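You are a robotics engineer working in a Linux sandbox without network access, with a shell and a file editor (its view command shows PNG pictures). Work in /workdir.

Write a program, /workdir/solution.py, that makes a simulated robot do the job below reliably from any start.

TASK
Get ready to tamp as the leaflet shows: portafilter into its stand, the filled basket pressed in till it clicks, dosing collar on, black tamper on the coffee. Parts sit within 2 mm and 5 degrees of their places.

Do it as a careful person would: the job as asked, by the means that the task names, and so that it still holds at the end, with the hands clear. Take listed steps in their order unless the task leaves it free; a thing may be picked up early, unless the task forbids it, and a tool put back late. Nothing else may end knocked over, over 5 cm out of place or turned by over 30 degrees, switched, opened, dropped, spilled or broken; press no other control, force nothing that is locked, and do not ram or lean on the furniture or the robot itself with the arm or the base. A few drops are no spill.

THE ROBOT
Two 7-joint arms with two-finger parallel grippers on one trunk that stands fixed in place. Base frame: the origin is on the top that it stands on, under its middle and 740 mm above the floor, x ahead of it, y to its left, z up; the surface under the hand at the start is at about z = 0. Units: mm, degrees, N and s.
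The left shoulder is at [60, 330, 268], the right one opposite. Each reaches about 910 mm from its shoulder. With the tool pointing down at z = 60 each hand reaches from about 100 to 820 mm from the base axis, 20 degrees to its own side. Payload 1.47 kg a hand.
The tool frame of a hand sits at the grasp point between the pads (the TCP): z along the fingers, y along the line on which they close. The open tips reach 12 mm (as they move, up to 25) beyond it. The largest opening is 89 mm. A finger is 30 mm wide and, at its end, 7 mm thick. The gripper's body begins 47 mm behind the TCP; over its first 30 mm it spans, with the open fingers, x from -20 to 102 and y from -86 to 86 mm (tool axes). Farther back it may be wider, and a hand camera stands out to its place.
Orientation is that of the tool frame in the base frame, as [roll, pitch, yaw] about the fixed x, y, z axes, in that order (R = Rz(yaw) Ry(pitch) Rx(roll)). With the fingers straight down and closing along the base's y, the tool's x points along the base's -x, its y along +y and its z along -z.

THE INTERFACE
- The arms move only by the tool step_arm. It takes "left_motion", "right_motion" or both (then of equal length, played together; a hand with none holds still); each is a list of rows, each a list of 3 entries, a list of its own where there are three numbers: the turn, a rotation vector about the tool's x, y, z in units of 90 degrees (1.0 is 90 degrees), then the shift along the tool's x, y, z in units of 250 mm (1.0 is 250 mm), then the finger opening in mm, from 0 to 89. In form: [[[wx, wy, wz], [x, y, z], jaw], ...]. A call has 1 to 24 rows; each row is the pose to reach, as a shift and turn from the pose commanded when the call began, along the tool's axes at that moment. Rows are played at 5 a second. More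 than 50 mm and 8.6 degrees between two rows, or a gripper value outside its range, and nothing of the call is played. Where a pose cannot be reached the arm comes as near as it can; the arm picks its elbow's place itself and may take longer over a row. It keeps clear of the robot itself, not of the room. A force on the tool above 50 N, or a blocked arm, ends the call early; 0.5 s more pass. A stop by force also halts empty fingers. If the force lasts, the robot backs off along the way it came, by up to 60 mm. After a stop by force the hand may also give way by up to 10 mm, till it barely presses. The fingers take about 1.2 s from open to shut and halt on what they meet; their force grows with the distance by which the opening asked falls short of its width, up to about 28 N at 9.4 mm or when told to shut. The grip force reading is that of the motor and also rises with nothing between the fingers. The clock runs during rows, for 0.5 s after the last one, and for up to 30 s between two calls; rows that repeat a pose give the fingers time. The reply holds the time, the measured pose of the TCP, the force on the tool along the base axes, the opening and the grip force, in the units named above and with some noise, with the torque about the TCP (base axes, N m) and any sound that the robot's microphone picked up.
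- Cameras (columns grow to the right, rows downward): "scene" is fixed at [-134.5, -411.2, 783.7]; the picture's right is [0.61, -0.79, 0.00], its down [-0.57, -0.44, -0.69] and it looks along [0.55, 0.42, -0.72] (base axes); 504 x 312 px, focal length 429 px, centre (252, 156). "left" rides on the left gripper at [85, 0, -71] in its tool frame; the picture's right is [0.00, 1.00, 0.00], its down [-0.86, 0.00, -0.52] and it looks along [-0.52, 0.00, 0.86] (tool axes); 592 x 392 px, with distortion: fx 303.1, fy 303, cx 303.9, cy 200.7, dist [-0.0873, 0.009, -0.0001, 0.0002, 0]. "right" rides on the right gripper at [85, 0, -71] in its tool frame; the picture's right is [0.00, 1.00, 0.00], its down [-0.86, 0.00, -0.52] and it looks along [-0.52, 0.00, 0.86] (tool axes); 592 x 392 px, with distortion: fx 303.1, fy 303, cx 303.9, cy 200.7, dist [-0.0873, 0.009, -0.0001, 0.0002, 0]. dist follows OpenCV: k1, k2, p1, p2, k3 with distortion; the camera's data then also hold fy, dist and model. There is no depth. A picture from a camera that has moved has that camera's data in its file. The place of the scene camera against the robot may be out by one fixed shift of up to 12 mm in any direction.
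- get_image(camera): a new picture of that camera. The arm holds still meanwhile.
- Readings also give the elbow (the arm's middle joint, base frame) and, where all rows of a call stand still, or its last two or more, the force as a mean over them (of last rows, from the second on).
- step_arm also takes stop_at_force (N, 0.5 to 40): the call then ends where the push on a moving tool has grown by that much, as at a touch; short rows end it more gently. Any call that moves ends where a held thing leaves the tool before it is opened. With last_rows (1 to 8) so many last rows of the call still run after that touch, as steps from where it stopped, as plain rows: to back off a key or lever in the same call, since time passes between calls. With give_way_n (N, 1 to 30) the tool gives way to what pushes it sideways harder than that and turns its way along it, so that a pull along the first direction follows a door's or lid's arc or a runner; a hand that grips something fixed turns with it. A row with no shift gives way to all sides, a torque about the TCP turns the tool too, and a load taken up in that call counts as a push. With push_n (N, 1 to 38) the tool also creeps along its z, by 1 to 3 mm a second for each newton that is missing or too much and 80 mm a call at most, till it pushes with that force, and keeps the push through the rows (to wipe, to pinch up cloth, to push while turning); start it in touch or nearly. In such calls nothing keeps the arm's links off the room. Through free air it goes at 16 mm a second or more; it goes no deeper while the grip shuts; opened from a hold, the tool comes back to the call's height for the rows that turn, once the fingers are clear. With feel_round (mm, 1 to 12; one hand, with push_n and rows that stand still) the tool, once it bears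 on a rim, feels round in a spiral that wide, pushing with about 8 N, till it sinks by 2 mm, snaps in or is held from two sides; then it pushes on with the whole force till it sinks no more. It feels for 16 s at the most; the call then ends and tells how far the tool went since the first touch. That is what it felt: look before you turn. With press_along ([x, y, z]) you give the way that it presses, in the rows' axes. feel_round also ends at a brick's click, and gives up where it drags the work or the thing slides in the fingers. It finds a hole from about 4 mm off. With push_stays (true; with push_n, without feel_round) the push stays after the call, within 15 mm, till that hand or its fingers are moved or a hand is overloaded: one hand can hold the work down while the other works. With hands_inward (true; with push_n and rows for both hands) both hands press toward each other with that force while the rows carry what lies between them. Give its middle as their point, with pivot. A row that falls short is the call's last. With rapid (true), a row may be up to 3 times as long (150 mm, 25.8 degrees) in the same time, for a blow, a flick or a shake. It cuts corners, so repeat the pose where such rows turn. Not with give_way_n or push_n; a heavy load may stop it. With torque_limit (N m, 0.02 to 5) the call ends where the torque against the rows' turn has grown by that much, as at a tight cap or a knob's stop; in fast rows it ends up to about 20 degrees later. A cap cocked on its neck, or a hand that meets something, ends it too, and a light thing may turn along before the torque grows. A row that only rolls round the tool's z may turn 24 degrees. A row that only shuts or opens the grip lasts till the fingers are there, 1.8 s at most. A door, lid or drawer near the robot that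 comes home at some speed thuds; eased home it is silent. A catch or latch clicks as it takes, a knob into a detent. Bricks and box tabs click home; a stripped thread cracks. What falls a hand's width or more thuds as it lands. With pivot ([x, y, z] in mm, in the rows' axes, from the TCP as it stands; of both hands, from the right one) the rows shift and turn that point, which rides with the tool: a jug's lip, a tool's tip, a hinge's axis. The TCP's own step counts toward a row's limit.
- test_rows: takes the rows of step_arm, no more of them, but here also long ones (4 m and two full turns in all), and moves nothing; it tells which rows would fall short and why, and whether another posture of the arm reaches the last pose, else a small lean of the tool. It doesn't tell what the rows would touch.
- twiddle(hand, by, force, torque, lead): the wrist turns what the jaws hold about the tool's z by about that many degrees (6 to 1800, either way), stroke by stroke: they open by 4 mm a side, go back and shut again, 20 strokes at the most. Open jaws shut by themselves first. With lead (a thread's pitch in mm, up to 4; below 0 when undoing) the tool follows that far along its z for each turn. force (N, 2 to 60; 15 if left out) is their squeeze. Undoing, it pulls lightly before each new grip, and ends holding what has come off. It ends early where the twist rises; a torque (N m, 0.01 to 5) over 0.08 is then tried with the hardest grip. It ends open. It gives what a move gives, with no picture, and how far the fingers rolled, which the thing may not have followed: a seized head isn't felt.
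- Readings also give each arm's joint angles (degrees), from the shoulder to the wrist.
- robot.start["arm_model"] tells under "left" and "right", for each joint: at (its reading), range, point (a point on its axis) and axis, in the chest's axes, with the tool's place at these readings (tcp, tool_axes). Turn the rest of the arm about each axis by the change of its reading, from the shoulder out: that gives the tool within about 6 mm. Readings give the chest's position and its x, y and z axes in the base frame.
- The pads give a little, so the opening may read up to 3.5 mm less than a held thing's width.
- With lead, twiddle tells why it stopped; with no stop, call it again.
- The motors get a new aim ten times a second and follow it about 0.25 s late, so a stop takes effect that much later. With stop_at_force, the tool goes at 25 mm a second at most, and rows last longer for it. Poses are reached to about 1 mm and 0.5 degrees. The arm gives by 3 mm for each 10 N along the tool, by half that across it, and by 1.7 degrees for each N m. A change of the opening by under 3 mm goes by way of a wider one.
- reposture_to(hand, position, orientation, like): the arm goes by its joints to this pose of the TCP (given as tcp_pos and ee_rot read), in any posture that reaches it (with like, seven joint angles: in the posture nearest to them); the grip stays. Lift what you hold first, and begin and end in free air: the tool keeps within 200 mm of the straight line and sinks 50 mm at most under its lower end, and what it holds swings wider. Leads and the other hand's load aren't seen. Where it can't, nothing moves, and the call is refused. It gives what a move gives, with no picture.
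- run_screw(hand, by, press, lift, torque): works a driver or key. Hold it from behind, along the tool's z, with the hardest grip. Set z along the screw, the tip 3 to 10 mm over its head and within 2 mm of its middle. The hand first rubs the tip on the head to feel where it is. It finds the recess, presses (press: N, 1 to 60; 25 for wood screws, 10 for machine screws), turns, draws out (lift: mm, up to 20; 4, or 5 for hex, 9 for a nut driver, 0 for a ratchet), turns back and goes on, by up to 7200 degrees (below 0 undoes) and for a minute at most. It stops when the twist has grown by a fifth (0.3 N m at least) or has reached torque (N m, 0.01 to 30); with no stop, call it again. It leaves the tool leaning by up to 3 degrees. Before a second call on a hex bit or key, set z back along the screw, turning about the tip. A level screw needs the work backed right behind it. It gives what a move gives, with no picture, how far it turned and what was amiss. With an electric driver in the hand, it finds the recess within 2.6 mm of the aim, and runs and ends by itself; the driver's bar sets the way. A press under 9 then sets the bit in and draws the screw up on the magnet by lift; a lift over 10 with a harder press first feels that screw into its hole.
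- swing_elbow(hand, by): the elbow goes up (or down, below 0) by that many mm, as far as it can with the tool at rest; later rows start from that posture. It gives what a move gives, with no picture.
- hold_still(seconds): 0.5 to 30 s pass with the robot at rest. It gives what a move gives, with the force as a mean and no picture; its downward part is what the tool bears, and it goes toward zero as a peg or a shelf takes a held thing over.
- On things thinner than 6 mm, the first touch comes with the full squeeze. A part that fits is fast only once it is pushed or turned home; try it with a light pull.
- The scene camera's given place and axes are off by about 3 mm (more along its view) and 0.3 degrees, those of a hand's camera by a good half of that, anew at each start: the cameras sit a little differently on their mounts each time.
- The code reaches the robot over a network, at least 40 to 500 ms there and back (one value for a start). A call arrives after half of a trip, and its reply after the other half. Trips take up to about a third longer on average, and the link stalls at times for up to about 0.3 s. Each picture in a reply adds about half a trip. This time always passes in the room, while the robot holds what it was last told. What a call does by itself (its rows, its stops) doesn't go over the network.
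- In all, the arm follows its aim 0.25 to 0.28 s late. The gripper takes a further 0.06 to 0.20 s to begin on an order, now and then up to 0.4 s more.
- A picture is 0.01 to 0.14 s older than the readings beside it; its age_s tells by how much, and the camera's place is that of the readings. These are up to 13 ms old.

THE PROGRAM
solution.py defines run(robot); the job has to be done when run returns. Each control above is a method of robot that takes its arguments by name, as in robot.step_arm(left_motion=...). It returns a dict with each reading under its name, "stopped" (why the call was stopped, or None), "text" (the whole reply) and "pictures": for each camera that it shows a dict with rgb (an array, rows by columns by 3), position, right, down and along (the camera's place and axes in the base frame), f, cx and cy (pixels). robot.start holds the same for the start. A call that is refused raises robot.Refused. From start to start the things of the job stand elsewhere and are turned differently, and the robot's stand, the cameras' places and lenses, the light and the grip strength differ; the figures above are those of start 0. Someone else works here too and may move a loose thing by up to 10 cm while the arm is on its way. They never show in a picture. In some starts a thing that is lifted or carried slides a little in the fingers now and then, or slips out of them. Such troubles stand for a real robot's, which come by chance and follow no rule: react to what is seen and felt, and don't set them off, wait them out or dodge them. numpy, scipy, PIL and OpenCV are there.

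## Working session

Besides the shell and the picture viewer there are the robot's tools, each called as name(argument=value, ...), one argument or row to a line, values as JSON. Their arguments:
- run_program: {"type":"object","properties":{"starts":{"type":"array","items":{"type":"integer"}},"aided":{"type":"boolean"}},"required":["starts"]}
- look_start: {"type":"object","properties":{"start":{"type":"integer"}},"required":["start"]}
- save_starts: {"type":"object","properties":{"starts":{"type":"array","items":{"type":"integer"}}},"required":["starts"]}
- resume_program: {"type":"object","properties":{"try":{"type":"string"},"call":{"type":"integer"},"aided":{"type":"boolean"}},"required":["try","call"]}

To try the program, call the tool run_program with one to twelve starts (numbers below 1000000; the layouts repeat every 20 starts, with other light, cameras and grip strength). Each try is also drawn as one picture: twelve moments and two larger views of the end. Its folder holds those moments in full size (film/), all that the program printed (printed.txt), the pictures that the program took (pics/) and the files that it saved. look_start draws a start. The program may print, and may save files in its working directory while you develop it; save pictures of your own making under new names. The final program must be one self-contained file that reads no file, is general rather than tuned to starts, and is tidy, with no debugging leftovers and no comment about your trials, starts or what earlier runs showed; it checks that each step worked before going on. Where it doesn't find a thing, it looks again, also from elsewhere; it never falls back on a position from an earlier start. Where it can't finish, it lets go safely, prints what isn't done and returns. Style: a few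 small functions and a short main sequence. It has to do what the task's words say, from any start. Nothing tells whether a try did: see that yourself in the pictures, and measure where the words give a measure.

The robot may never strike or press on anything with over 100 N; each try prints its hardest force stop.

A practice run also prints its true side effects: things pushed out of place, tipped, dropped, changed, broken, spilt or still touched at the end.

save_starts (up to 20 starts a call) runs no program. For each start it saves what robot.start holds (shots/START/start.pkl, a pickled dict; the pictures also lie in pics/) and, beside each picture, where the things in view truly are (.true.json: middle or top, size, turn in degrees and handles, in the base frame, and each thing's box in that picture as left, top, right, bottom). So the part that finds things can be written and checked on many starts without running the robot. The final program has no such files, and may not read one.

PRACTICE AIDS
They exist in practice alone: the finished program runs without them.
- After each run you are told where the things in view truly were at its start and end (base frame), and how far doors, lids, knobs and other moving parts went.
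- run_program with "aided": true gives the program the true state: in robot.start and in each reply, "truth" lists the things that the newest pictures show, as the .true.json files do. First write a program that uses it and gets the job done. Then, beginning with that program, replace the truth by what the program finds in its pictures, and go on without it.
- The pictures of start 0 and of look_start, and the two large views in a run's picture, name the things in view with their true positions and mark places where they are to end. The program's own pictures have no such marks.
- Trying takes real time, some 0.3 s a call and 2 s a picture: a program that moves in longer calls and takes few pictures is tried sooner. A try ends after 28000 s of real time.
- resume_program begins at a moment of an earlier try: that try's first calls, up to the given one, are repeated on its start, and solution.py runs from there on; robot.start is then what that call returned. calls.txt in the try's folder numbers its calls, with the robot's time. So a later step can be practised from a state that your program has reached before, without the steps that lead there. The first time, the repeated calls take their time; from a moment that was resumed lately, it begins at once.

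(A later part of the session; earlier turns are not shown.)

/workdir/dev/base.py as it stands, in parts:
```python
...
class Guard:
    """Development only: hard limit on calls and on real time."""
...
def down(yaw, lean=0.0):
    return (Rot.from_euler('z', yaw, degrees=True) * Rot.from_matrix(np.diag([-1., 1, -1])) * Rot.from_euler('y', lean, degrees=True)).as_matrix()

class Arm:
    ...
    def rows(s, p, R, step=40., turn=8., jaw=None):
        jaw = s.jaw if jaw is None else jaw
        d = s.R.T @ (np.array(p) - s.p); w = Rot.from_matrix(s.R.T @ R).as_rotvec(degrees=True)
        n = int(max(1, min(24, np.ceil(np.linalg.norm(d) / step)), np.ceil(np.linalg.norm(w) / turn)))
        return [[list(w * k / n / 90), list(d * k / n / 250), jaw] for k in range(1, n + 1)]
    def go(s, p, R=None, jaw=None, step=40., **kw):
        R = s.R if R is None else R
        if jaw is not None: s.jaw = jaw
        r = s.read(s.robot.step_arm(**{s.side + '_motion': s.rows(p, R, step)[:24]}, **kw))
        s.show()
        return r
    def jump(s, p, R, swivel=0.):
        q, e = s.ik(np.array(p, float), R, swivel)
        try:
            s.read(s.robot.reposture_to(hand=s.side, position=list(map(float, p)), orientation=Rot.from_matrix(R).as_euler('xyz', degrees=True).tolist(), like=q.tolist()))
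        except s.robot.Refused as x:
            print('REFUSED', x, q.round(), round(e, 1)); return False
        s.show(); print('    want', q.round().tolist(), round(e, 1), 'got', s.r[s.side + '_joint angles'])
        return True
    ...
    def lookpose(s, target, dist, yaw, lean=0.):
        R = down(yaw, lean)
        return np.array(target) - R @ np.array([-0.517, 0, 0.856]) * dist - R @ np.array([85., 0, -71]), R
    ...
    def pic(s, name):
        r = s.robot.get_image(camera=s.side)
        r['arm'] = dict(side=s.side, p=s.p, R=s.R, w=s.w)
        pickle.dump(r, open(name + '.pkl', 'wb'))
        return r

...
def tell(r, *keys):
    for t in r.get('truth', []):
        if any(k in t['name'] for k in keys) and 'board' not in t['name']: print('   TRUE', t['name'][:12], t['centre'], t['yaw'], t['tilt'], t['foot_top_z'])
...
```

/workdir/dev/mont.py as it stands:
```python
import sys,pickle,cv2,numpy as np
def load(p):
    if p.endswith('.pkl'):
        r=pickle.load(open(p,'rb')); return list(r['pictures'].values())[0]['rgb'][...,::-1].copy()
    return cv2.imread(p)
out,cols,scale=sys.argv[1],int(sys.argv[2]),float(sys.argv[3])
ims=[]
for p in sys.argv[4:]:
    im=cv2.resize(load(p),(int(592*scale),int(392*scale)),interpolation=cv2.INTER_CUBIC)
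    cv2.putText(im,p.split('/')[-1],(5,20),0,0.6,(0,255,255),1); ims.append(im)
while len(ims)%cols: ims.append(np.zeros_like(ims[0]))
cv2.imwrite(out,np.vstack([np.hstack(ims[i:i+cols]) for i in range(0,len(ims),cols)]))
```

resume_program(
  try="003_start0",
  call=54,
  aided=true,
)

```text
start 0: the program ran to its end; ended at 126 s after 38 calls; force stops 0; side effects: none; picture: runs/005_start0/film.png
truly, at the start (base frame, mm): tamping stand middle [353.0, 9.0, 28.0], turned -101.0 degrees; bottomless portafilter middle [325.0, 278.0, 21.0], turned -81.0 degrees; dosing collar middle [426.0, -137.0, 22.0], turned 150.0 degrees; black tamper middle [385.0, -313.0, 49.0], turned 158.0 degrees; filled coffee basket middle [260.0, -238.0, 20.0], turned -66.0 degrees; tamping fittings board middle [340.0, -190.0, 4.0], turned -90.0 degrees; empty filter basket middle [280.0, -138.0, 20.0], turned -90.0 degrees; tamping leaflet middle [598.0, 1.0, 133.0], turned -92.0 degrees; tamping parts board middle [340.0, 210.0, 4.0], turned -90.0 degrees
truly, at the end (base frame, mm): tamping stand middle [353.0, 9.0, 28.0], turned -101.0 degrees; bottomless portafilter middle [336.0, 12.0, 53.0], turned -101.0 degrees; dosing collar middle [426.0, -137.0, 22.0], turned 150.0 degrees; black tamper middle [385.0, -313.0, 49.0], turned 158.0 degrees; filled coffee basket middle [400.0, -1.0, 56.0], turned -67.0 degrees; tamping leaflet middle [598.0, 1.0, 133.0], turned -92.0 degrees; empty filter basket middle [280.0, -138.0, 20.0], turned -90.0 degrees; tamping fittings board middle [340.0, -190.0, 4.0], turned -90.0 degrees; tamping parts board middle [340.0, 210.0, 4.0], turned -90.0 degrees; green t-shirt middle [252.0, 633.0, 44.0], its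 own corners (two of the hem, then the upper outer ends) [[244.0, 727.0, 4.0], [271.0, 623.0, 2.0], [123.0, 714.0, 12.0], [312.0, 702.0, 1.0]], the middle of its top edge [220.0, 523.0, 4.0], 12% lying open
 T [0.01, 0.06] w 55.8  
   TRUE filled coffe [400.0, -1.0, 56.0] -67.0 0 [44.0, 68.0]
r 110.5 [399.4, 1.9, 89.3] [-180.0, 0.1, 90.0] F [0.8, -0.8, 3.9] T [0.03, 0.05] w 55.8  
   TRUE filled coffe [400.0, -1.0, 56.0] -67.0 0 [44.0, 68.0]
r 111.5 [399.4, 1.9, 89.3] [179.9, 0.1, 90.0] F [-0.3, -0.2, 5.5] T [-0.01, 0.06] w 55.8  
   TRUE filled coffe [400.0, -1.0, 56.0] -67.0 0 [44.0, 68.0]
r 112.5 [400.1, 1.9, 89.3] [-179.8, -0.2, 90.0] F [-1.2, -0.8, 7.2] T [-0.05, 0.04] w 56.7  
   TRUE filled coffe [400.0, -1.0, 56.0] -67.0 0 [44.0, 68.0]
r 113.6 [399.9, 2.0, 89.3] [180.0, 0.1, 90.0] F [-2.8, -2.1, 9.8] T [-0.08, 0.18] w 56.7  
   TRUE filled coffe [400.0, -1.0, 56.0] -67.0 0 [44.0, 68.0]
r 114.6 [400.1, 2.0, 89.2] [180.0, 0.1, 90.0] F [-2.4, -2.7, 11.7] T [-0.04, 0.2] w 56.7  
   TRUE filled coffe [400.0, -1.0, 56.0] -67.0 0 [44.0, 68.0]
r 115.6 [400.2, 2.0, 89.1] [-179.9, 0.1, 90.0] F [-2.4, -2.9, 12.7] T [-0.11, 0.28] w 57.0  
   TRUE filled coffe [400.0, -1.0, 56.0] -67.0 0 [44.0, 68.0]
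r 116.6 [400.2, 2.0, 89.0] [180.0, -0.2, 90.0] F [-3.8, -5.0, 16.0] T [-0.19, 0.44] w 57.5  
   TRUE filled coffe [400.0, -1.0, 56.0] -67.0 0 [44.0, 68.0]
r 117.7 [400.1, 2.0, 88.9] [180.0, -0.2, 90.0] F [-4.1, -3.6, 17.2] T [-0.2, 0.36] w 57.5  
   TRUE filled coffe [400.0, -1.0, 56.0] -67.0 0 [44.0, 68.0]
r 118.7 [400.5, 2.3, 88.8] [-179.9, 0.2, 90.0] F [-4.7, -5.5, 21.0] T [-0.14, 0.45] w 58.1  
   TRUE filled coffe [400.0, -1.0, 56.0] -67.0 0 [44.0, 68.0]
r 119.8 [400.7, 2.2, 88.6] [-179.8, -0.1, 89.8] F [-5.0, -5.0, 21.5] T [-0.16, 0.51] w 58.2  
   TRUE filled coffe [400.0, -1.0, 56.0] -67.0 0 [44.0, 68.0]
r 120.8 [400.2, 2.3, 88.6] [179.9, -0.1, 89.8] F [-5.2, -5.4, 22.1] T [-0.2, 0.54] w 58.2  
   TRUE filled coffe [400.0, -1.0, 56.0] -67.0 0 [44.0, 68.0]
r 121.9 [400.8, 2.9, 88.5] [-180.0, 0.1, 90.2] F [-5.3, -4.3, 24.5] T [-0.16, 0.59] w 58.9  
   TRUE filled coffe [400.0, 0.0, 56.0] -67.0 0 [44.0, 68.0]
r 122.9 [400.9, 2.9, 88.5] [-180.0, 0.1, 90.2] F [-5.4, -5.2, 24.8] T [-0.19, 0.57] w 58.9  
   TRUE filled coffe [400.0, 0.0, 56.0] -67.0 0 [44.0, 68.0]
r 124.0 [400.9, 2.8, 88.4] [-180.0, -0.3, 89.9] F [-6.3, -5.7, 27.2] T [-0.24, 0.58] w 59.1  
   TRUE filled coffe [400.0, 0.0, 56.0] -67.0 0 [44.0, 68.0]
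r 125.8 [400.7, 0.6, 104.4] [179.6, 0.0, 89.8] F [0.9, 1.5, 3.4] T [-0.08, 0.09] w 55.8 stopped in row 2 (right hand): the held  
   TRUE bottomless p [336.0, 12.0, 53.0] -101.0 0 [40.0, 66.0]
   TRUE filled coffe [400.0, -1.0, 56.0] -67.0 0 [44.0, 68.0]
```

```bash
cd /workdir; R=runs/005_start0; head -32 $R/printed.txt | cut -c1-260; tail -3 $R/printed.txt; grep -n -i "click\|sound" $R/printed.txt | cut -c1-200; python3 dev/mont.py pics/a.png 3 1.0 $R/b[efghik].pkl
```

```text
l 79.2 [349.8, 327.9, 250.0] [179.8, 0.2, -59.7] F [1.0, 0.1, 0.6] T [-0.04, 0.01] w 88.5  
r 82.0 [259.8, -238.2, 200.1] [-179.8, 0.2, 90.0] F [-0.4, 0.4, -1.0] T [0.0, 0.01] w 88.6  
    want [25.0, -54.0, 0.0, 163.0, -0.0, 71.0, -65.0] 0.0 got [24.4, -53.5, 0.3, 162.3, 0.1, 71.4, -65.5]
r 83.6 [258.0, -237.0, 58.7] [-179.8, 0.0, 90.1] F [-0.6, -0.7, -0.1] T [0.06, 0.01] w 88.6  
r 84.6 [259.8, -237.4, 43.4] [179.6, -0.4, 89.7] F [-0.2, -0.7, 0.5] T [0.03, -0.03] w 88.6  
r 86.2 [259.9, -237.3, 43.8] [179.5, -0.4, 89.7] F [-0.8, -0.9, 0.4] T [-0.04, -0.04] w 67.9  
   TRUE filled coffe [260.0, -238.0, 20.0] -66.0 0 [8.0, 32.0]
r 88.7 [263.6, -238.6, 126.9] [-179.9, 0.2, 90.1] F [0.2, 0.1, -1.1] T [0.02, -0.01] w 67.9  
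   TRUE filled coffe [264.0, -239.0, 103.0] -65.0 1 [91.0, 116.0]
r 92.9 [398.2, 1.5, 123.5] [179.8, 0.1, 90.1] F [-0.8, -0.1, -1.7] T [0.01, -0.02] w 67.9  
r 93.9 [400.5, -0.3, 110.1] [-179.5, -0.2, 89.9] F [0.1, 0.6, -0.7] T [-0.02, -0.01] w 67.9  
   TRUE filled coffe [400.0, 0.0, 86.0] -65.0 1 [74.0, 99.0]
r 98.5 [399.7, -0.7, 85.0] [179.8, 0.2, 89.9] F [0.3, -0.6, 1.0] T [0.01, -0.05] w 67.9 stopped in row 16 (right hand): the forc 
   TRUE bottomless p [336.0, 12.0, 53.0] -101.0 0 [40.0, 66.0]
   TRUE filled coffe [400.0, -1.0, 61.0] -66.0 1 [49.0, 74.0]
r 100.4 [398.9, -0.8, 84.9] [179.8, 0.2, 89.9] F [0.4, -1.0, 0.5] T [0.02, 0.02] w 80.1  
   TRUE bottomless p [336.0, 12.0, 53.0] -101.0 0 [40.0, 66.0]
   TRUE filled coffe [400.0, -1.0, 57.0] -67.0 0 [45.0, 69.0]
r 101.8 [399.6, 0.3, 109.6] [-179.8, -0.2, 90.4] F [0.6, -0.2, -0.1] T [0.0, 0.05] w 80.1  
r 103.4 [400.5, -0.4, 109.6] [179.9, 0.2, 90.0] F [0.3, -0.2, -1.4] T [0.01, -0.01] w 55.8  
   TRUE bottomless p [336.0, 12.0, 53.0] -101.0 0 [40.0, 66.0]
   TRUE filled coffe [400.0, -1.0, 57.0] -67.0 0 [45.0, 69.0]
r 107.3 [399.1, 1.9, 89.4] [179.9, 0.2, 90.0] F [0.4, 0.2, 0.8] T [0.01, 0.01] w 55.8 stopped in row 13 (right hand): the forc ['heard: snap']
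   TRUE filled coffe [400.0, -1.0, 56.0] -67.0 0 [44.0, 68.0]
r 108.4 [399.3, 1.9, 89.4] [179.9, -0.5, 90.0] F [-0.7, 0.0, 1.7] T [-0.02, 0.06] w 55.8  
   TRUE filled coffe [400.0, -1.0, 56.0] -67.0 0 [44.0, 68.0]
r 109.4 [399.5, 2.0, 89.3] [-180.0, 0.2, 90.0] F [-2.1, 0.1, 4.2] T [0.01, 0.06] w 55.8  
   TRUE filled coffe [400.0, -1.0, 56.0] -67.0 0 [44.0, 68.0]
r 110.5 [399.4, 1.9, 89.3] [-180.0, 0.1, 90.0] F [0.8, -0.8, 3.9] T [0.03, 0.05] w 55.8  
   TRUE filled coffe [400.0, -1.0, 56.0] -67.0 0 [44.0, 68.0]
r 111.5 [399.4, 1.9, 89.3] [179.9, 0.1, 90.0] F [-0.3, -0.2, 5.5] T [-0.01, 0.06] w 55.8  
   TRUE filled coffe [400.0, -1.0, 56.0] -67.0 0 [44.0, 68.0]
r 125.8 [400.7, 0.6, 104.4] [179.6, 0.0, 89.8] F [0.9, 1.5, 3.4] T [-0.08, 0.09] w 55.8 stopped in row 2 (right hand): the held  
   TRUE bottomless p [336.0, 12.0, 53.0] -101.0 0 [40.0, 66.0]
   TRUE filled coffe [400.0, -1.0, 56.0] -67.0 0 [44.0, 68.0]
```

View /workdir/pics/a.png

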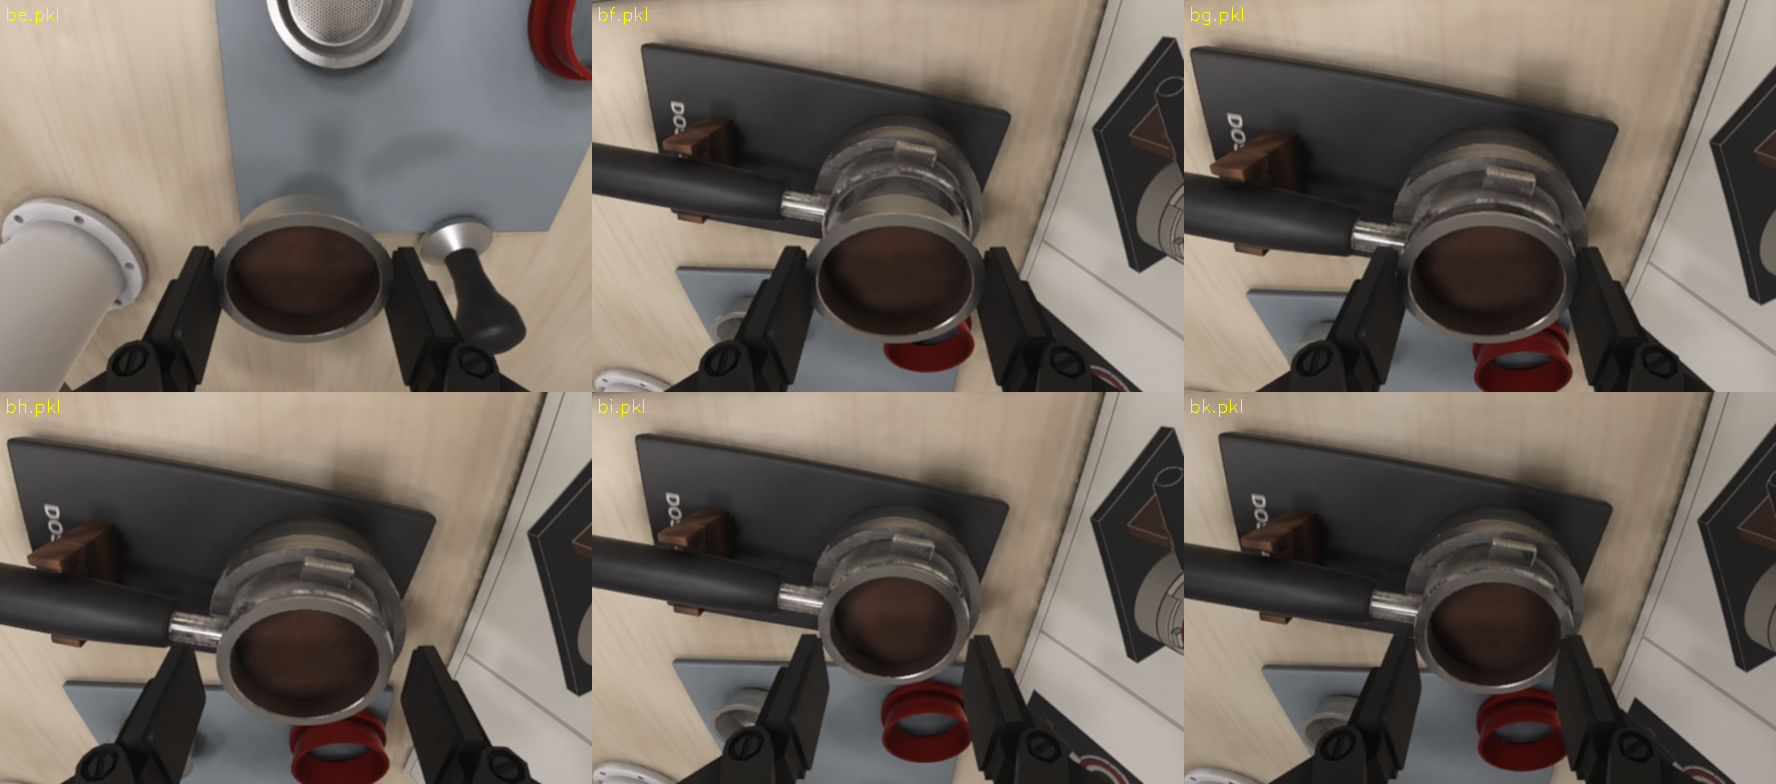

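```bash
cd /workdir; tail -2 runs/005_start0/calls.txt; cat dev/base.py > solution.py; cat >> solution.py <<'E'

def run(robot):
    robot = Guard(robot, 120, 400)
    L, A = Arm(robot, 'left'), Arm(robot, 'right')
    C = np.array([399.8, -0.5, 0])
    B = np.array([426, -137, 0.])
    D = down(-90)
    A.go(C + 160 * Z, D, jaw=89); A.pic('basket_in')
    D = down(-30)
    A.jump(B + 150 * Z, D); A.pic('ca')
    A.go(B + 60 * Z, D)
    A.go(B + 43 * Z, D); A.pic('cb')
    A.go(A.p, jaw=55); tell(A.pic('cc'), 'collar')
    A.go(B + 125 * Z, D, step=15); tell(A.pic('cd'), 'collar')
    A.go(C + 125 * Z, D, step=20); A.go(C + 115 * Z, D); A.go(C + 110 * Z, D); tell(A.pic('ce'), 'collar')
    A.go(C + 85 * Z, D, step=2, stop_at_force=6); tell(A.pic('cf'), 'collar', 'filled')
    A.go(A.p - 6 * Z, D, step=1, stop_at_force=15); tell(A.r, 'collar')
    A.go(A.p, jaw=89); tell(A.pic('cg'), 'collar', 'filled')
    A.go(C + 170 * Z, D); tell(A.pic('ch'), 'collar')
    T = np.array([385, -313, 49.])
    A.go(T + 150 * Z, D)
    A.jump(T + 150 * Z, down(0)); A.pic('ta')
    A.jump(*A.lookpose(T, 230, 0, 31)); A.pic('tb')
    A.jump(*A.lookpose(T, 230, -90, 0)); A.pic('tc')
    A.jump(*A.lookpose(T, 230, -90, -25)); A.pic('td')
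    A.jump(*A.lookpose(T, 230, -180, -15)); A.pic('te')
    for y in (0, -45, -90, -135, -180, -225, -270):
        for p in ([89, -210, 38], [132, -172, 40], [181, -351, 44]):
            print(p, y, robot.test_rows(right_motion=A.rows(p, down(y), 4000, 720))['text'][:330])
E
```

```text
91 125.8 s step_arm
92 126.1 s get_image
```

resume_program(
  try="005_start0",
  call=91,
  aided=true,
)

```text
start 0: the program ran to its end; ended at 176 s after 54 calls; force stops 0; side effects: none; picture: runs/006_start0/film.png
truly, at the start (base frame, mm): tamping stand middle [353.0, 9.0, 28.0], turned -101.0 degrees; bottomless portafilter middle [325.0, 278.0, 21.0], turned -81.0 degrees; dosing collar middle [426.0, -137.0, 22.0], turned 150.0 degrees; black tamper middle [385.0, -313.0, 49.0], turned 158.0 degrees; filled coffee basket middle [260.0, -238.0, 20.0], turned -66.0 degrees; tamping fittings board middle [340.0, -190.0, 4.0], turned -90.0 degrees; empty filter basket middle [280.0, -138.0, 20.0], turned -90.0 degrees; tamping leaflet middle [598.0, 1.0, 133.0], turned -92.0 degrees; tamping parts board middle [340.0, 210.0, 4.0], turned -90.0 degrees
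truly, at the end (base frame, mm): tamping stand middle [353.0, 9.0, 28.0], turned -101.0 degrees; bottomless portafilter middle [336.0, 12.0, 53.0], turned -101.0 degrees; dosing collar middle [400.0, 0.0, 75.0], turned 149.0 degrees; black tamper middle [385.0, -313.0, 49.0], turned 158.0 degrees; filled coffee basket middle [400.0, -1.0, 56.0], turned -67.0 degrees; tamping fittings board middle [340.0, -190.0, 4.0], turned -90.0 degrees; tamping parts board middle [340.0, 210.0, 4.0], turned -90.0 degrees; empty filter basket middle [280.0, -138.0, 20.0], turned -90.0 degrees; tamping leaflet middle [598.0, 1.0, 133.0], turned -92.0 degrees; green t-shirt middle [252.0, 633.0, 44.0], its own corners (two of the hem, then the upper outer ends) [[244.0, 727.0, 4.0], [271.0, 623.0, 2.0], [123.0, 714.0, 12.0], [312.0, 702.0, 1.0]], the middle of its top edge [220.0, 523.0, 4.0], 12% lying open
lder); short by 85.0 mm and 20.0 degrees; another posture of the arm reaches the last pose)
[132, -172, 40] -90 every row is in reach
[181, -351, 44] -90 right hand would fall short: row 1 (row 1: the arm would meet the robot's body; short by 41.0 mm and 12.0 degrees; no clear posture reaches the last pose from here)
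[89, -210, 38] -135 right hand would fall short: row 1 (row 1: joint 2, 4 at its end (1 is at the shoulder); short by 92.0 mm and 11.0 degrees; another posture of the arm reaches the last pose)
[132, -172, 40] -135 every row is in reach
[181, -351, 44] -135 right hand would fall short: row 1 (row 1: joint 4 at its end (1 is at the shoulder); short by 43.0 mm and 7.0 degrees; no clear posture reaches the last pose from here)
[89, -210, 38] -180 right hand would fall short: row 1 (row 1: joint 2, 4 at its end (1 is at the shoulder); short by 95.0 mm and 4.0 degrees; no clear posture reaches the last pose from here)
[132, -172, 40] -180 every row is in reach
[181, -351, 44] -180 right hand would fall short: row 1 (row 1: joint 4 at its end (1 is at the shoulder); short by 43.0 mm and 2.0 degrees; no clear posture reaches the last pose from here; it does with the tool turned by [-11.0, 11.0, 0.0] degrees about the base axes)
[89, -210, 38] -225 right hand would fall short: row 1 (row 1: joint 2, 4 at its end (1 is at the shoulder); short by 99.0 mm and 12.0 degrees; no clear posture reaches the last pose from here; it does with the tool turned by [-15.0, 0.0, 0.0] degrees about the base axes)
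[132, -172, 40] -225 every row is in reach
[181, -351, 44] -225 right hand would fall short: row 1 (row 1: joint 4 at its end (1 is at the shoulder); short by 43.0 mm and 7.0 degrees; no clear posture reaches the last pose from here; it does with the tool turned by [-15.0, 0.0, 0.0] degrees about the base axes)
[89, -210, 38] -270 right hand would fall short: row 1 (row 1: joint 2, 4 at its end (1 is at the shoulder); short by 102.0 mm and 23.0 degrees; no clear posture reaches the last pose from here; it does with the tool turned by [-30.0, 0.0, 0.0] degrees about the base axes)
[132, -172, 40] -270 right hand would fall short: row 1 (row 1: joint 4, 7 at its end (1 is at the shoulder); short by 34.0 mm and 8.0 degrees; another posture of the arm reaches the last pose)
[181, -351, 44] -270 right hand would fall short: row 1 (row 1: joint 4 at its end (1 is at the shoulder); short by 40.0 mm and 12.0 degrees; no clear posture reaches the last pose from here)
```

```bash
cd /workdir; R=runs/006_start0; head -38 $R/printed.txt | grep -v want| cut -c1-200; grep "^\[" $R/printed.txt | head -7 | sed 's/right hand would fall short: row 1 (row 1: //' | cut -c1-220; python3 dev/mont.py pics/a.png 3 1.0 $R/c[adefgh].pkl $R/t[bde].pkl
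```

```text
r 127.0 [395.7, -2.7, 155.5] [-179.9, 0.4, 89.8] F [-0.1, -0.3, -0.3] T [0.01, -0.03] w 88.7  
r 130.0 [425.9, -137.1, 149.8] [179.9, 0.0, 150.0] F [0.0, 0.3, 0.2] T [0.01, 0.01] w 88.7  
r 131.9 [426.6, -136.5, 59.6] [-179.9, -0.1, 150.0] F [0.0, 0.7, -0.4] T [-0.05, -0.01] w 88.7  
r 132.9 [426.9, -137.8, 44.3] [-180.0, 0.0, 149.9] F [-0.1, -0.7, 0.2] T [0.03, -0.02] w 88.7  
r 135.0 [426.7, -137.9, 44.5] [-180.0, 0.0, 149.9] F [-0.7, -0.7, 1.1] T [0.02, 0.05] w 71.1  
   TRUE dosing colla [426.0, -137.0, 22.0] 150.0 0 [8.0, 36.0]
r 137.5 [424.6, -135.9, 123.7] [-180.0, 0.0, 149.9] F [0.6, -0.3, -0.2] T [0.0, -0.01] w 71.1  
   TRUE dosing colla [424.0, -135.0, 101.0] 150.0 0 [87.0, 115.0]
r 140.2 [398.9, -2.0, 123.1] [-179.9, 0.0, 150.3] F [-0.9, -0.2, -1.8] T [0.01, -0.03] w 71.1  
r 141.2 [400.0, 0.3, 116.2] [-180.0, 0.0, 149.7] F [0.1, 0.5, -0.7] T [-0.01, -0.01] w 71.1  
r 142.2 [400.0, -0.2, 110.3] [-180.0, 0.0, 150.2] F [0.0, -1.6, -0.1] T [-0.01, 0.02] w 71.1  
   TRUE dosing colla [399.0, 0.0, 88.0] 150.0 0 [74.0, 102.0]
r 145.3 [399.9, -0.8, 97.4] [-180.0, 0.0, 150.2] F [0.3, 0.8, 0.8] T [0.03, 0.0] w 71.1 stopped in row 9 (right hand): the force 
   TRUE dosing colla [399.0, 0.0, 75.0] 150.0 0 [61.0, 89.0]
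   TRUE filled coffe [400.0, -1.0, 56.0] -67.0 0 [44.0, 68.0]
r 147.8 [400.4, -0.3, 97.2] [180.0, 0.0, 149.9] F [-2.4, -1.9, 9.6] T [-0.08, 0.1] w 71.1  
   TRUE dosing colla [400.0, 0.0, 75.0] 150.0 0 [61.0, 89.0]
r 149.6 [400.3, -0.3, 97.1] [-180.0, 0.0, 149.7] F [0.5, -0.4, -0.1] T [0.04, 0.01] w 88.9  
   TRUE dosing colla [400.0, 0.0, 75.0] 149.0 0 [61.0, 89.0]
   TRUE filled coffe [400.0, -1.0, 56.0] -67.0 0 [44.0, 68.0]
r 151.5 [400.1, -1.7, 166.3] [179.7, 0.2, 150.2] F [-1.0, 0.4, 0.2] T [0.0, -0.02] w 88.9  
   TRUE dosing colla [400.0, 0.0, 75.0] 149.0 0 [61.0, 89.0]
r 155.2 [384.7, -312.1, 197.2] [-179.8, -0.2, 150.0] F [0.3, -0.6, -0.3] T [-0.02, 0.0] w 88.9  
r 157.6 [384.6, -313.0, 199.2] [179.8, 0.1, -180.0] F [-0.3, -0.1, 0.5] T [-0.02, 0.0] w 88.9  
r 160.6 [420.9, -313.3, 174.9] [180.0, -30.8, -179.8] F [-0.3, -0.3, 0.6] T [0.01, 0.02] w 88.9  
r 163.9 [384.9, -279.2, 174.6] [179.9, 0.2, 90.2] F [-0.2, -0.4, 0.3] T [0.0, 0.0] w 88.9  
r 166.1 [385.2, -229.1, 148.4] [-180.0, 24.9, 90.0] F [-0.2, 0.0, -0.2] T [0.04, -0.04] w 88.9  
r 168.5 [450.4, -313.4, 161.5] [179.9, 14.9, -0.4] F [0.4, -0.1, -0.3] T [0.01, -0.03] w 88.9  
[89, -210, 38] 0 right hand would fall short: row 1 (row 1: joint 4, 7 at its end (1 is at the shoulder); short by 133.0 mm and 60.0 degrees; no clear posture reaches the last pose from here)
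[132, -172, 40] 0 right hand would fall short: row 1 (row 1: the arm would meet the robot's body; short by 98.0 mm and 48.0 degrees; another posture of the arm reaches the last pose)
[181, -351, 44] 0 right hand would fall short: row 1 (row 1: joint 4, 7 at its end (1 is at the shoulder); short by 53.0 mm and 32.0 degrees; no clear posture reaches the last pose from here)
[89, -210, 38] -45 right hand would fall short: row 1 (row 1: joint 2, 4 at its end (1 is at the shoulder); short by 83.0 mm and 28.0 degrees; no clear posture reaches the last pose from here; it does
[89, -210, 38] 0 joint 4, 7 at its end (1 is at the shoulder); short by 133.0 mm and 60.0 degrees; no clear posture reaches the last pose from here)
[132, -172, 40] 0 the arm would meet the robot's body; short by 98.0 mm and 48.0 degrees; another posture of the arm reaches the last pose)
[181, -351, 44] 0 joint 4, 7 at its end (1 is at the shoulder); short by 53.0 mm and 32.0 degrees; no clear posture reaches the last pose from here)
[89, -210, 38] -45 joint 2, 4 at its end (1 is at the shoulder); short by 83.0 mm and 28.0 degrees; no clear posture reaches the last pose from here; it does with the tool turned by [-11.0, 11.0, 0.0] degrees about the b
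[132, -172, 40] -45 every row is in reach
[181, -351, 44] -45 joint 2, 4 at its end (1 is at the shoulder); short by 39.0 mm and 17.0 degrees; no clear posture reaches the last pose from here; it does with the tool turned by [-11.0, 11.0, 0.0] degrees about the 
[89, -210, 38] -90 joint 2, 4 at its end (1 is at the shoulder); short by 85.0 mm and 20.0 degrees; another posture of the arm reaches the last pose)
```

View /workdir/pics/a.png

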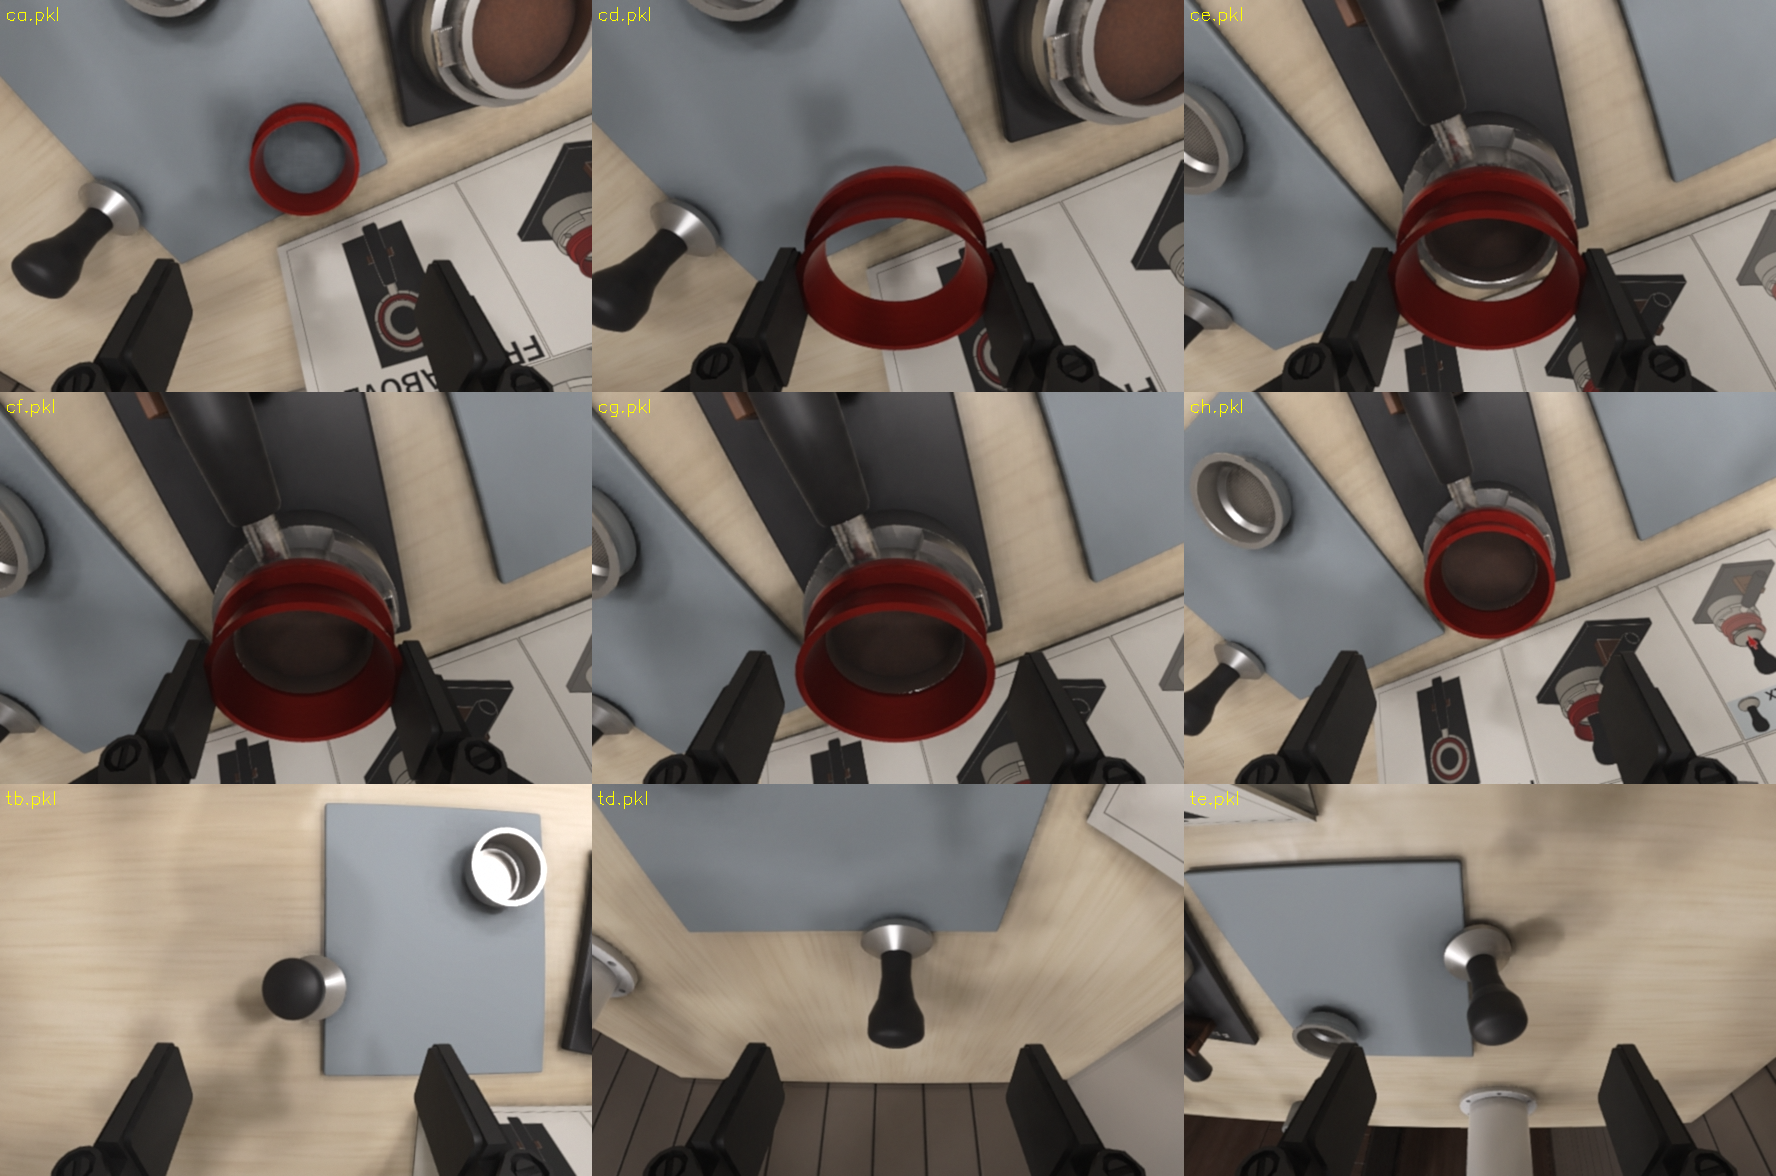

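```bash
cd /workdir; cat dev/base.py > solution.py; cat >> solution.py <<'E'

def run(robot):
    robot = Guard(robot, 150, 500)
    L, A = Arm(robot, 'left'), Arm(robot, 'right')
    A.jump([330, -600, 300], down(150))
    L.jump([300, -150, 250], down(110))
    for p in ([89, -210, 35], [181, -351, 42], [140, -260, 35], [236, -406, 40], [120, -120, 35], [170, -440, 35]):
        ok = L.jump(np.array(p) + 150 * Z, down(135))
        if not ok: ok = L.jump(np.array(p) + 150 * Z, down(180), -20) or L.jump(np.array(p) + 150 * Z, down(180), 20)
        for y in (0, 45, 90, 135, 180, 225):
            t = time.time()
            txt = robot.test_rows(left_motion=L.rows(L.p, down(y), 4000, 720) + L.rows(p, down(y), 4000, 720))['text']
            print(p, y, round(time.time() - t, 1), txt.replace('left hand would fall short: ', '')[:200])
        if p[0] in (89, 181): robot.get_image(camera='scene')
E
```

```text
(no output)
```

run_program(
  starts=[16],
  aided=true,
)

```text
start 16: the program ran to its end; ended at 22 s after 56 calls; force stops 0; side effects: none; picture: runs/007_start16/film.png
truly, at the start (base frame, mm): tamping stand middle [310.0, -34.0, 28.0], turned -78.0 degrees; bottomless portafilter middle [204.0, 223.0, 21.0], turned 21.0 degrees; dosing collar middle [357.0, -166.0, 22.0], turned -175.0 degrees; black tamper middle [410.0, -272.0, 52.0], turned 161.0 degrees; filled coffee basket middle [89.0, -210.0, 12.0], turned 8.0 degrees; tamping leaflet middle [560.0, -40.0, 133.0], turned -90.0 degrees; tamping fittings board middle [290.0, -240.0, 4.0], turned -90.0 degrees; empty filter basket middle [230.0, -188.0, 20.0], turned -90.0 degrees; tamping parts board middle [294.0, 176.0, 4.0], turned -93.0 degrees
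truly, at the end (base frame, mm): tamping stand middle [310.0, -34.0, 28.0], turned -78.0 degrees; bottomless portafilter middle [204.0, 223.0, 21.0], turned 21.0 degrees; dosing collar middle [357.0, -166.0, 22.0], turned -175.0 degrees; black tamper middle [410.0, -272.0, 52.0], turned 161.0 degrees; filled coffee basket middle [89.0, -210.0, 12.0], turned 8.0 degrees; empty filter basket middle [230.0, -188.0, 20.0], turned -90.0 degrees; tamping fittings board middle [290.0, -240.0, 4.0], turned -90.0 degrees; tamping parts board middle [294.0, 176.0, 4.0], turned -93.0 degrees
turned by [-30.0, 0.0, 0.0] degrees about the base axes)
[236, -406, 40] 180 0.5 row 2 (row 2: the arm is stretched; short by 46.0 mm and 0.0 degrees; no clear posture reaches the last pose from here; it does with the tool turned by [-30.0, 0.0, 0.0] degrees about the base axes)
[236, -406, 40] 225 0.5 row 2 (row 2: the arm is stretched; short by 48.0 mm and 0.0 degrees; no clear posture reaches the last pose from here; it does with the tool turned by [-30.0, 0.0, 0.0] degrees about the base axes)
l 17.9 [119.4, -120.0, 185.3] [-179.9, -0.1, -45.1] F [-0.7, -0.4, -1.2] T [0.0, -0.03] w 88.9  
    want [82.0, -0.0, 0.0, 125.0, -0.0, 56.0, 37.0] 0.0 got [70.9, -0.2, 11.6, 124.6, 0.0, 55.6, 37.4]
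[120, -120, 35] 0 1.2 row 1, 2 (row 1: the arm would meet the other arm; short by 0.0 mm and 114.0 degrees; another posture of the arm reaches the last pose)
[120, -120, 35] 45 0.4 row 1, 2 (row 1: the arm would meet the other arm; short by 0.0 mm and 68.0 degrees; another posture of the arm reaches the last pose)
[120, -120, 35] 90 0.4 row 1, 2 (row 1: the arm would meet the other arm; short by 1.0 mm and 23.0 degrees; another posture of the arm reaches the last pose)
[120, -120, 35] 135 0.2 every row is in reach
[120, -120, 35] 180 0.2 every row is in reach
[120, -120, 35] 225 0.2 every row is in reach
REFUSED it found no way there; nothing moved [82. 67.  0. 23. -0. 83. 37.] 54.7
REFUSED it found no way there; nothing moved [83. 67. -4. 23.  4. 83. 81.] 54.7
REFUSED it found no way there; nothing moved [81. 67.  4. 23. -4. 83. 83.] 54.7
[170, -440, 35] 0 1.0 row 1, 2 (row 1: the arm would meet the other arm; short by 0.0 mm and 114.0 degrees; no clear posture reaches the last pose from here)
[170, -440, 35] 45 0.6 row 1, 2 (row 1: the arm would meet the other arm; short by 0.0 mm and 68.0 degrees; no clear posture reaches the last pose from here)
[170, -440, 35] 90 0.6 row 1, 2 (row 1: the arm would meet the other arm; short by 1.0 mm and 23.0 degrees; no clear posture reaches the last pose from here)
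[170, -440, 35] 135 0.6 row 2 (row 2: the arm would meet the other arm; short by 314.0 mm and 0.0 degrees; no clear posture reaches the last pose from here)
[170, -440, 35] 180 0.5 row 2 (row 2: the arm would meet the other arm; short by 347.0 mm and 0.0 degrees; no clear posture reaches the last pose from here)
[170, -440, 35] 225 0.6 row 2 (row 2: the arm would meet the other arm; short by 313.0 mm and 0.0 degrees; no clear posture reaches the last pose from here)
```

```bash
cd /workdir; R=runs/007_start16; head -42 $R/printed.txt | sed 's/no clear posture reaches the last pose from here/NOPOST/; s/another posture of the arm reaches the last pose/OTHER/; s/ degrees about the base axes//' | cut -c1-170;  python3 dev/mont.py pics/a.png 2 1.2 $(ls $R/pics/*scene.png | tail -2)
```

```text
r 3.3 [330.0, -600.2, 299.9] [-179.9, 0.0, -30.0] F [0.2, 0.6, -0.8] T [0.03, 0.02] w 88.9  
    want [-45.0, -19.0, -0.0, 124.0, -0.0, 75.0, -15.0] 0.0 got [-43.3, -18.8, -1.6, 124.1, -0.5, 74.7, -14.6]
l 6.8 [299.7, -150.0, 249.5] [-180.0, -0.1, -70.0] F [-0.4, 1.1, -0.3] T [-0.07, -0.05] w 88.9  
    want [63.0, 12.0, -0.0, 98.0, -0.0, 70.0, -7.0] 0.0 got [60.8, 12.0, 2.9, 98.5, -0.6, 69.4, -6.1]
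REFUSED it found no way there; nothing moved [ 87.  16.  -0. 104.  -0.  60.  42.] 0.0
REFUSED it found no way there; nothing moved [105.  17. -20. 104.   6.  60.  82.] 0.0
REFUSED it found no way there; nothing moved [ 69.  17.  20. 104.  -6.  60.  91.] 0.0
[89, -210, 35] 0 0.6 row 2 (row 2: the arm would meet the other arm; short by 125.0 mm and 0.0 degrees; NOPOST; it does with the tool turned by [-30.0, 0.0, 0.0] degrees 
[89, -210, 35] 45 0.5 row 2 (row 2: the arm would meet the other arm; short by 227.0 mm and 0.0 degrees; NOPOST; it does with the tool turned by [-15.0, 0.0, 0.0] degrees
[89, -210, 35] 90 0.4 row 2 (row 2: the arm would meet the other arm; short by 120.0 mm and 0.0 degrees; NOPOST; it does with the tool turned by [-30.0, 0.0, 0.0] degrees
[89, -210, 35] 135 0.4 row 2 (row 2: the arm would meet the other arm; short by 145.0 mm and 0.0 degrees; NOPOST; it does with the tool turned by [-11.0, -11.0, 0.0] degr
[89, -210, 35] 180 0.5 row 2 (row 2: the arm would meet the other arm; short by 119.0 mm and 0.0 degrees; NOPOST; it does with the tool turned by [-30.0, 0.0, 0.0] degree
[89, -210, 35] 225 0.5 row 2 (row 2: the arm would meet the other arm; short by 142.0 mm and 0.0 degrees; NOPOST; it does with the tool turned by [0.0, -15.0, 0.0] degree
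REFUSED it found no way there; nothing moved [80. 53.  0. 43. -0. 84. 35.] 0.0
REFUSED it found no way there; nothing moved [ 88.  55. -20.  43.  16.  85.  74.] 0.0
REFUSED it found no way there; nothing moved [ 72.  55.  20.  43. -16.  85.  85.] 0.0
[181, -351, 42] 0 0.6 row 2 (row 2: the arm would meet the other arm; short by 211.0 mm and 0.0 degrees; NOPOST)
[181, -351, 42] 45 0.5 row 2 (row 2: the arm would meet the other arm; short by 100.0 mm and 0.0 degrees; NOPOST)
[181, -351, 42] 90 0.4 row 2 (row 2: the arm would meet the other arm; short by 106.0 mm and 0.0 degrees; NOPOST)
[181, -351, 42] 135 0.4 row 2 (row 2: the arm would meet the other arm; short by 67.0 mm and 0.0 degrees; NOPOST; it does with the tool turned by [-21.0, 21.0, 0.0] degre
[181, -351, 42] 180 0.5 row 2 (row 2: the arm would meet the other arm; short by 67.0 mm and 0.0 degrees; NOPOST; it does with the tool turned by [-11.0, 11.0, 0.0] degre
[181, -351, 42] 225 0.6 row 2 (row 2: the arm would meet the other arm; short by 67.0 mm and 0.0 degrees; NOPOST)
REFUSED it found no way there; nothing moved [82. 26. -0. 89. -0. 65. 37.] 0.0
REFUSED it found no way there; nothing moved [ 98.  28. -20.  89.  10.  65.  76.] 0.0
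REFUSED it found no way there; nothing moved [ 66.  28.  20.  89. -10.  65.  88.] 0.0
[140, -260, 35] 0 0.7 row 2 (row 2: the arm would meet the other arm; short by 106.0 mm and 0.0 degrees; NOPOST)
[140, -260, 35] 45 0.5 row 2 (row 2: the arm would meet the other arm; short by 205.0 mm and 0.0 degrees; NOPOST)
[140, -260, 35] 90 0.3 row 2 (row 2: the arm would meet the other arm; short by 121.0 mm and 0.0 degrees; NOPOST)
[140, -260, 35] 135 0.4 row 2 (row 2: the arm would meet the other arm; short by 124.0 mm and 0.0 degrees; NOPOST)
[140, -260, 35] 180 0.4 row 2 (row 2: the arm would meet the other arm; short by 120.0 mm and 0.0 degrees; NOPOST)
[140, -260, 35] 225 0.4 row 2 (row 2: the arm would meet the other arm; short by 133.0 mm and 0.0 degrees; NOPOST; it does with the tool turned by [-30.0, 0.0, 0.0] degre
REFUSED it found no way there; nothing moved [77. 66. -0. 23.  0. 86. 32.] 39.9
REFUSED it found no way there; nothing moved [78. 66. -5. 23.  5. 86. 76.] 39.9
REFUSED it found no way there; nothing moved [75. 66.  6. 23. -5. 86. 78.] 39.9
[236, -406, 40] 0 0.6 row 2 (row 2: the arm would meet the other arm; short by 220.0 mm and 0.0 degrees; NOPOST)
[236, -406, 40] 45 0.5 row 2 (row 2: the arm is stretched; short by 47.0 mm and 0.0 degrees; NOPOST; it does with the tool turned by [-30.0, 0.0, 0.0])
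[236, -406, 40] 90 0.4 row 2 (row 2: the arm is stretched; short by 47.0 mm and 0.0 degrees; NOPOST; it does with the tool turned by [-30.0, 0.0, 0.0])
[236, -406, 40] 135 0.4 row 2 (row 2: the arm is stretched; short by 47.0 mm and 0.0 degrees; NOPOST; it does with the tool turned by [-30.0, 0.0, 0.0])
[236, -406, 40] 180 0.5 row 2 (row 2: the arm is stretched; short by 46.0 mm and 0.0 degrees; NOPOST; it does with the tool turned by [-30.0, 0.0, 0.0])
[236, -406, 40] 225 0.5 row 2 (row 2: the arm is stretched; short by 48.0 mm and 0.0 degrees; NOPOST; it does with the tool turned by [-30.0, 0.0, 0.0])
l 17.9 [119.4, -120.0, 185.3] [-179.9, -0.1, -45.1] F [-0.7, -0.4, -1.2] T [0.0, -0.03] w 88.9  
    want [82.0, -0.0, 0.0, 125.0, -0.0, 56.0, 37.0] 0.0 got [70.9, -0.2, 11.6, 124.6, 0.0, 55.6, 37.4]
```

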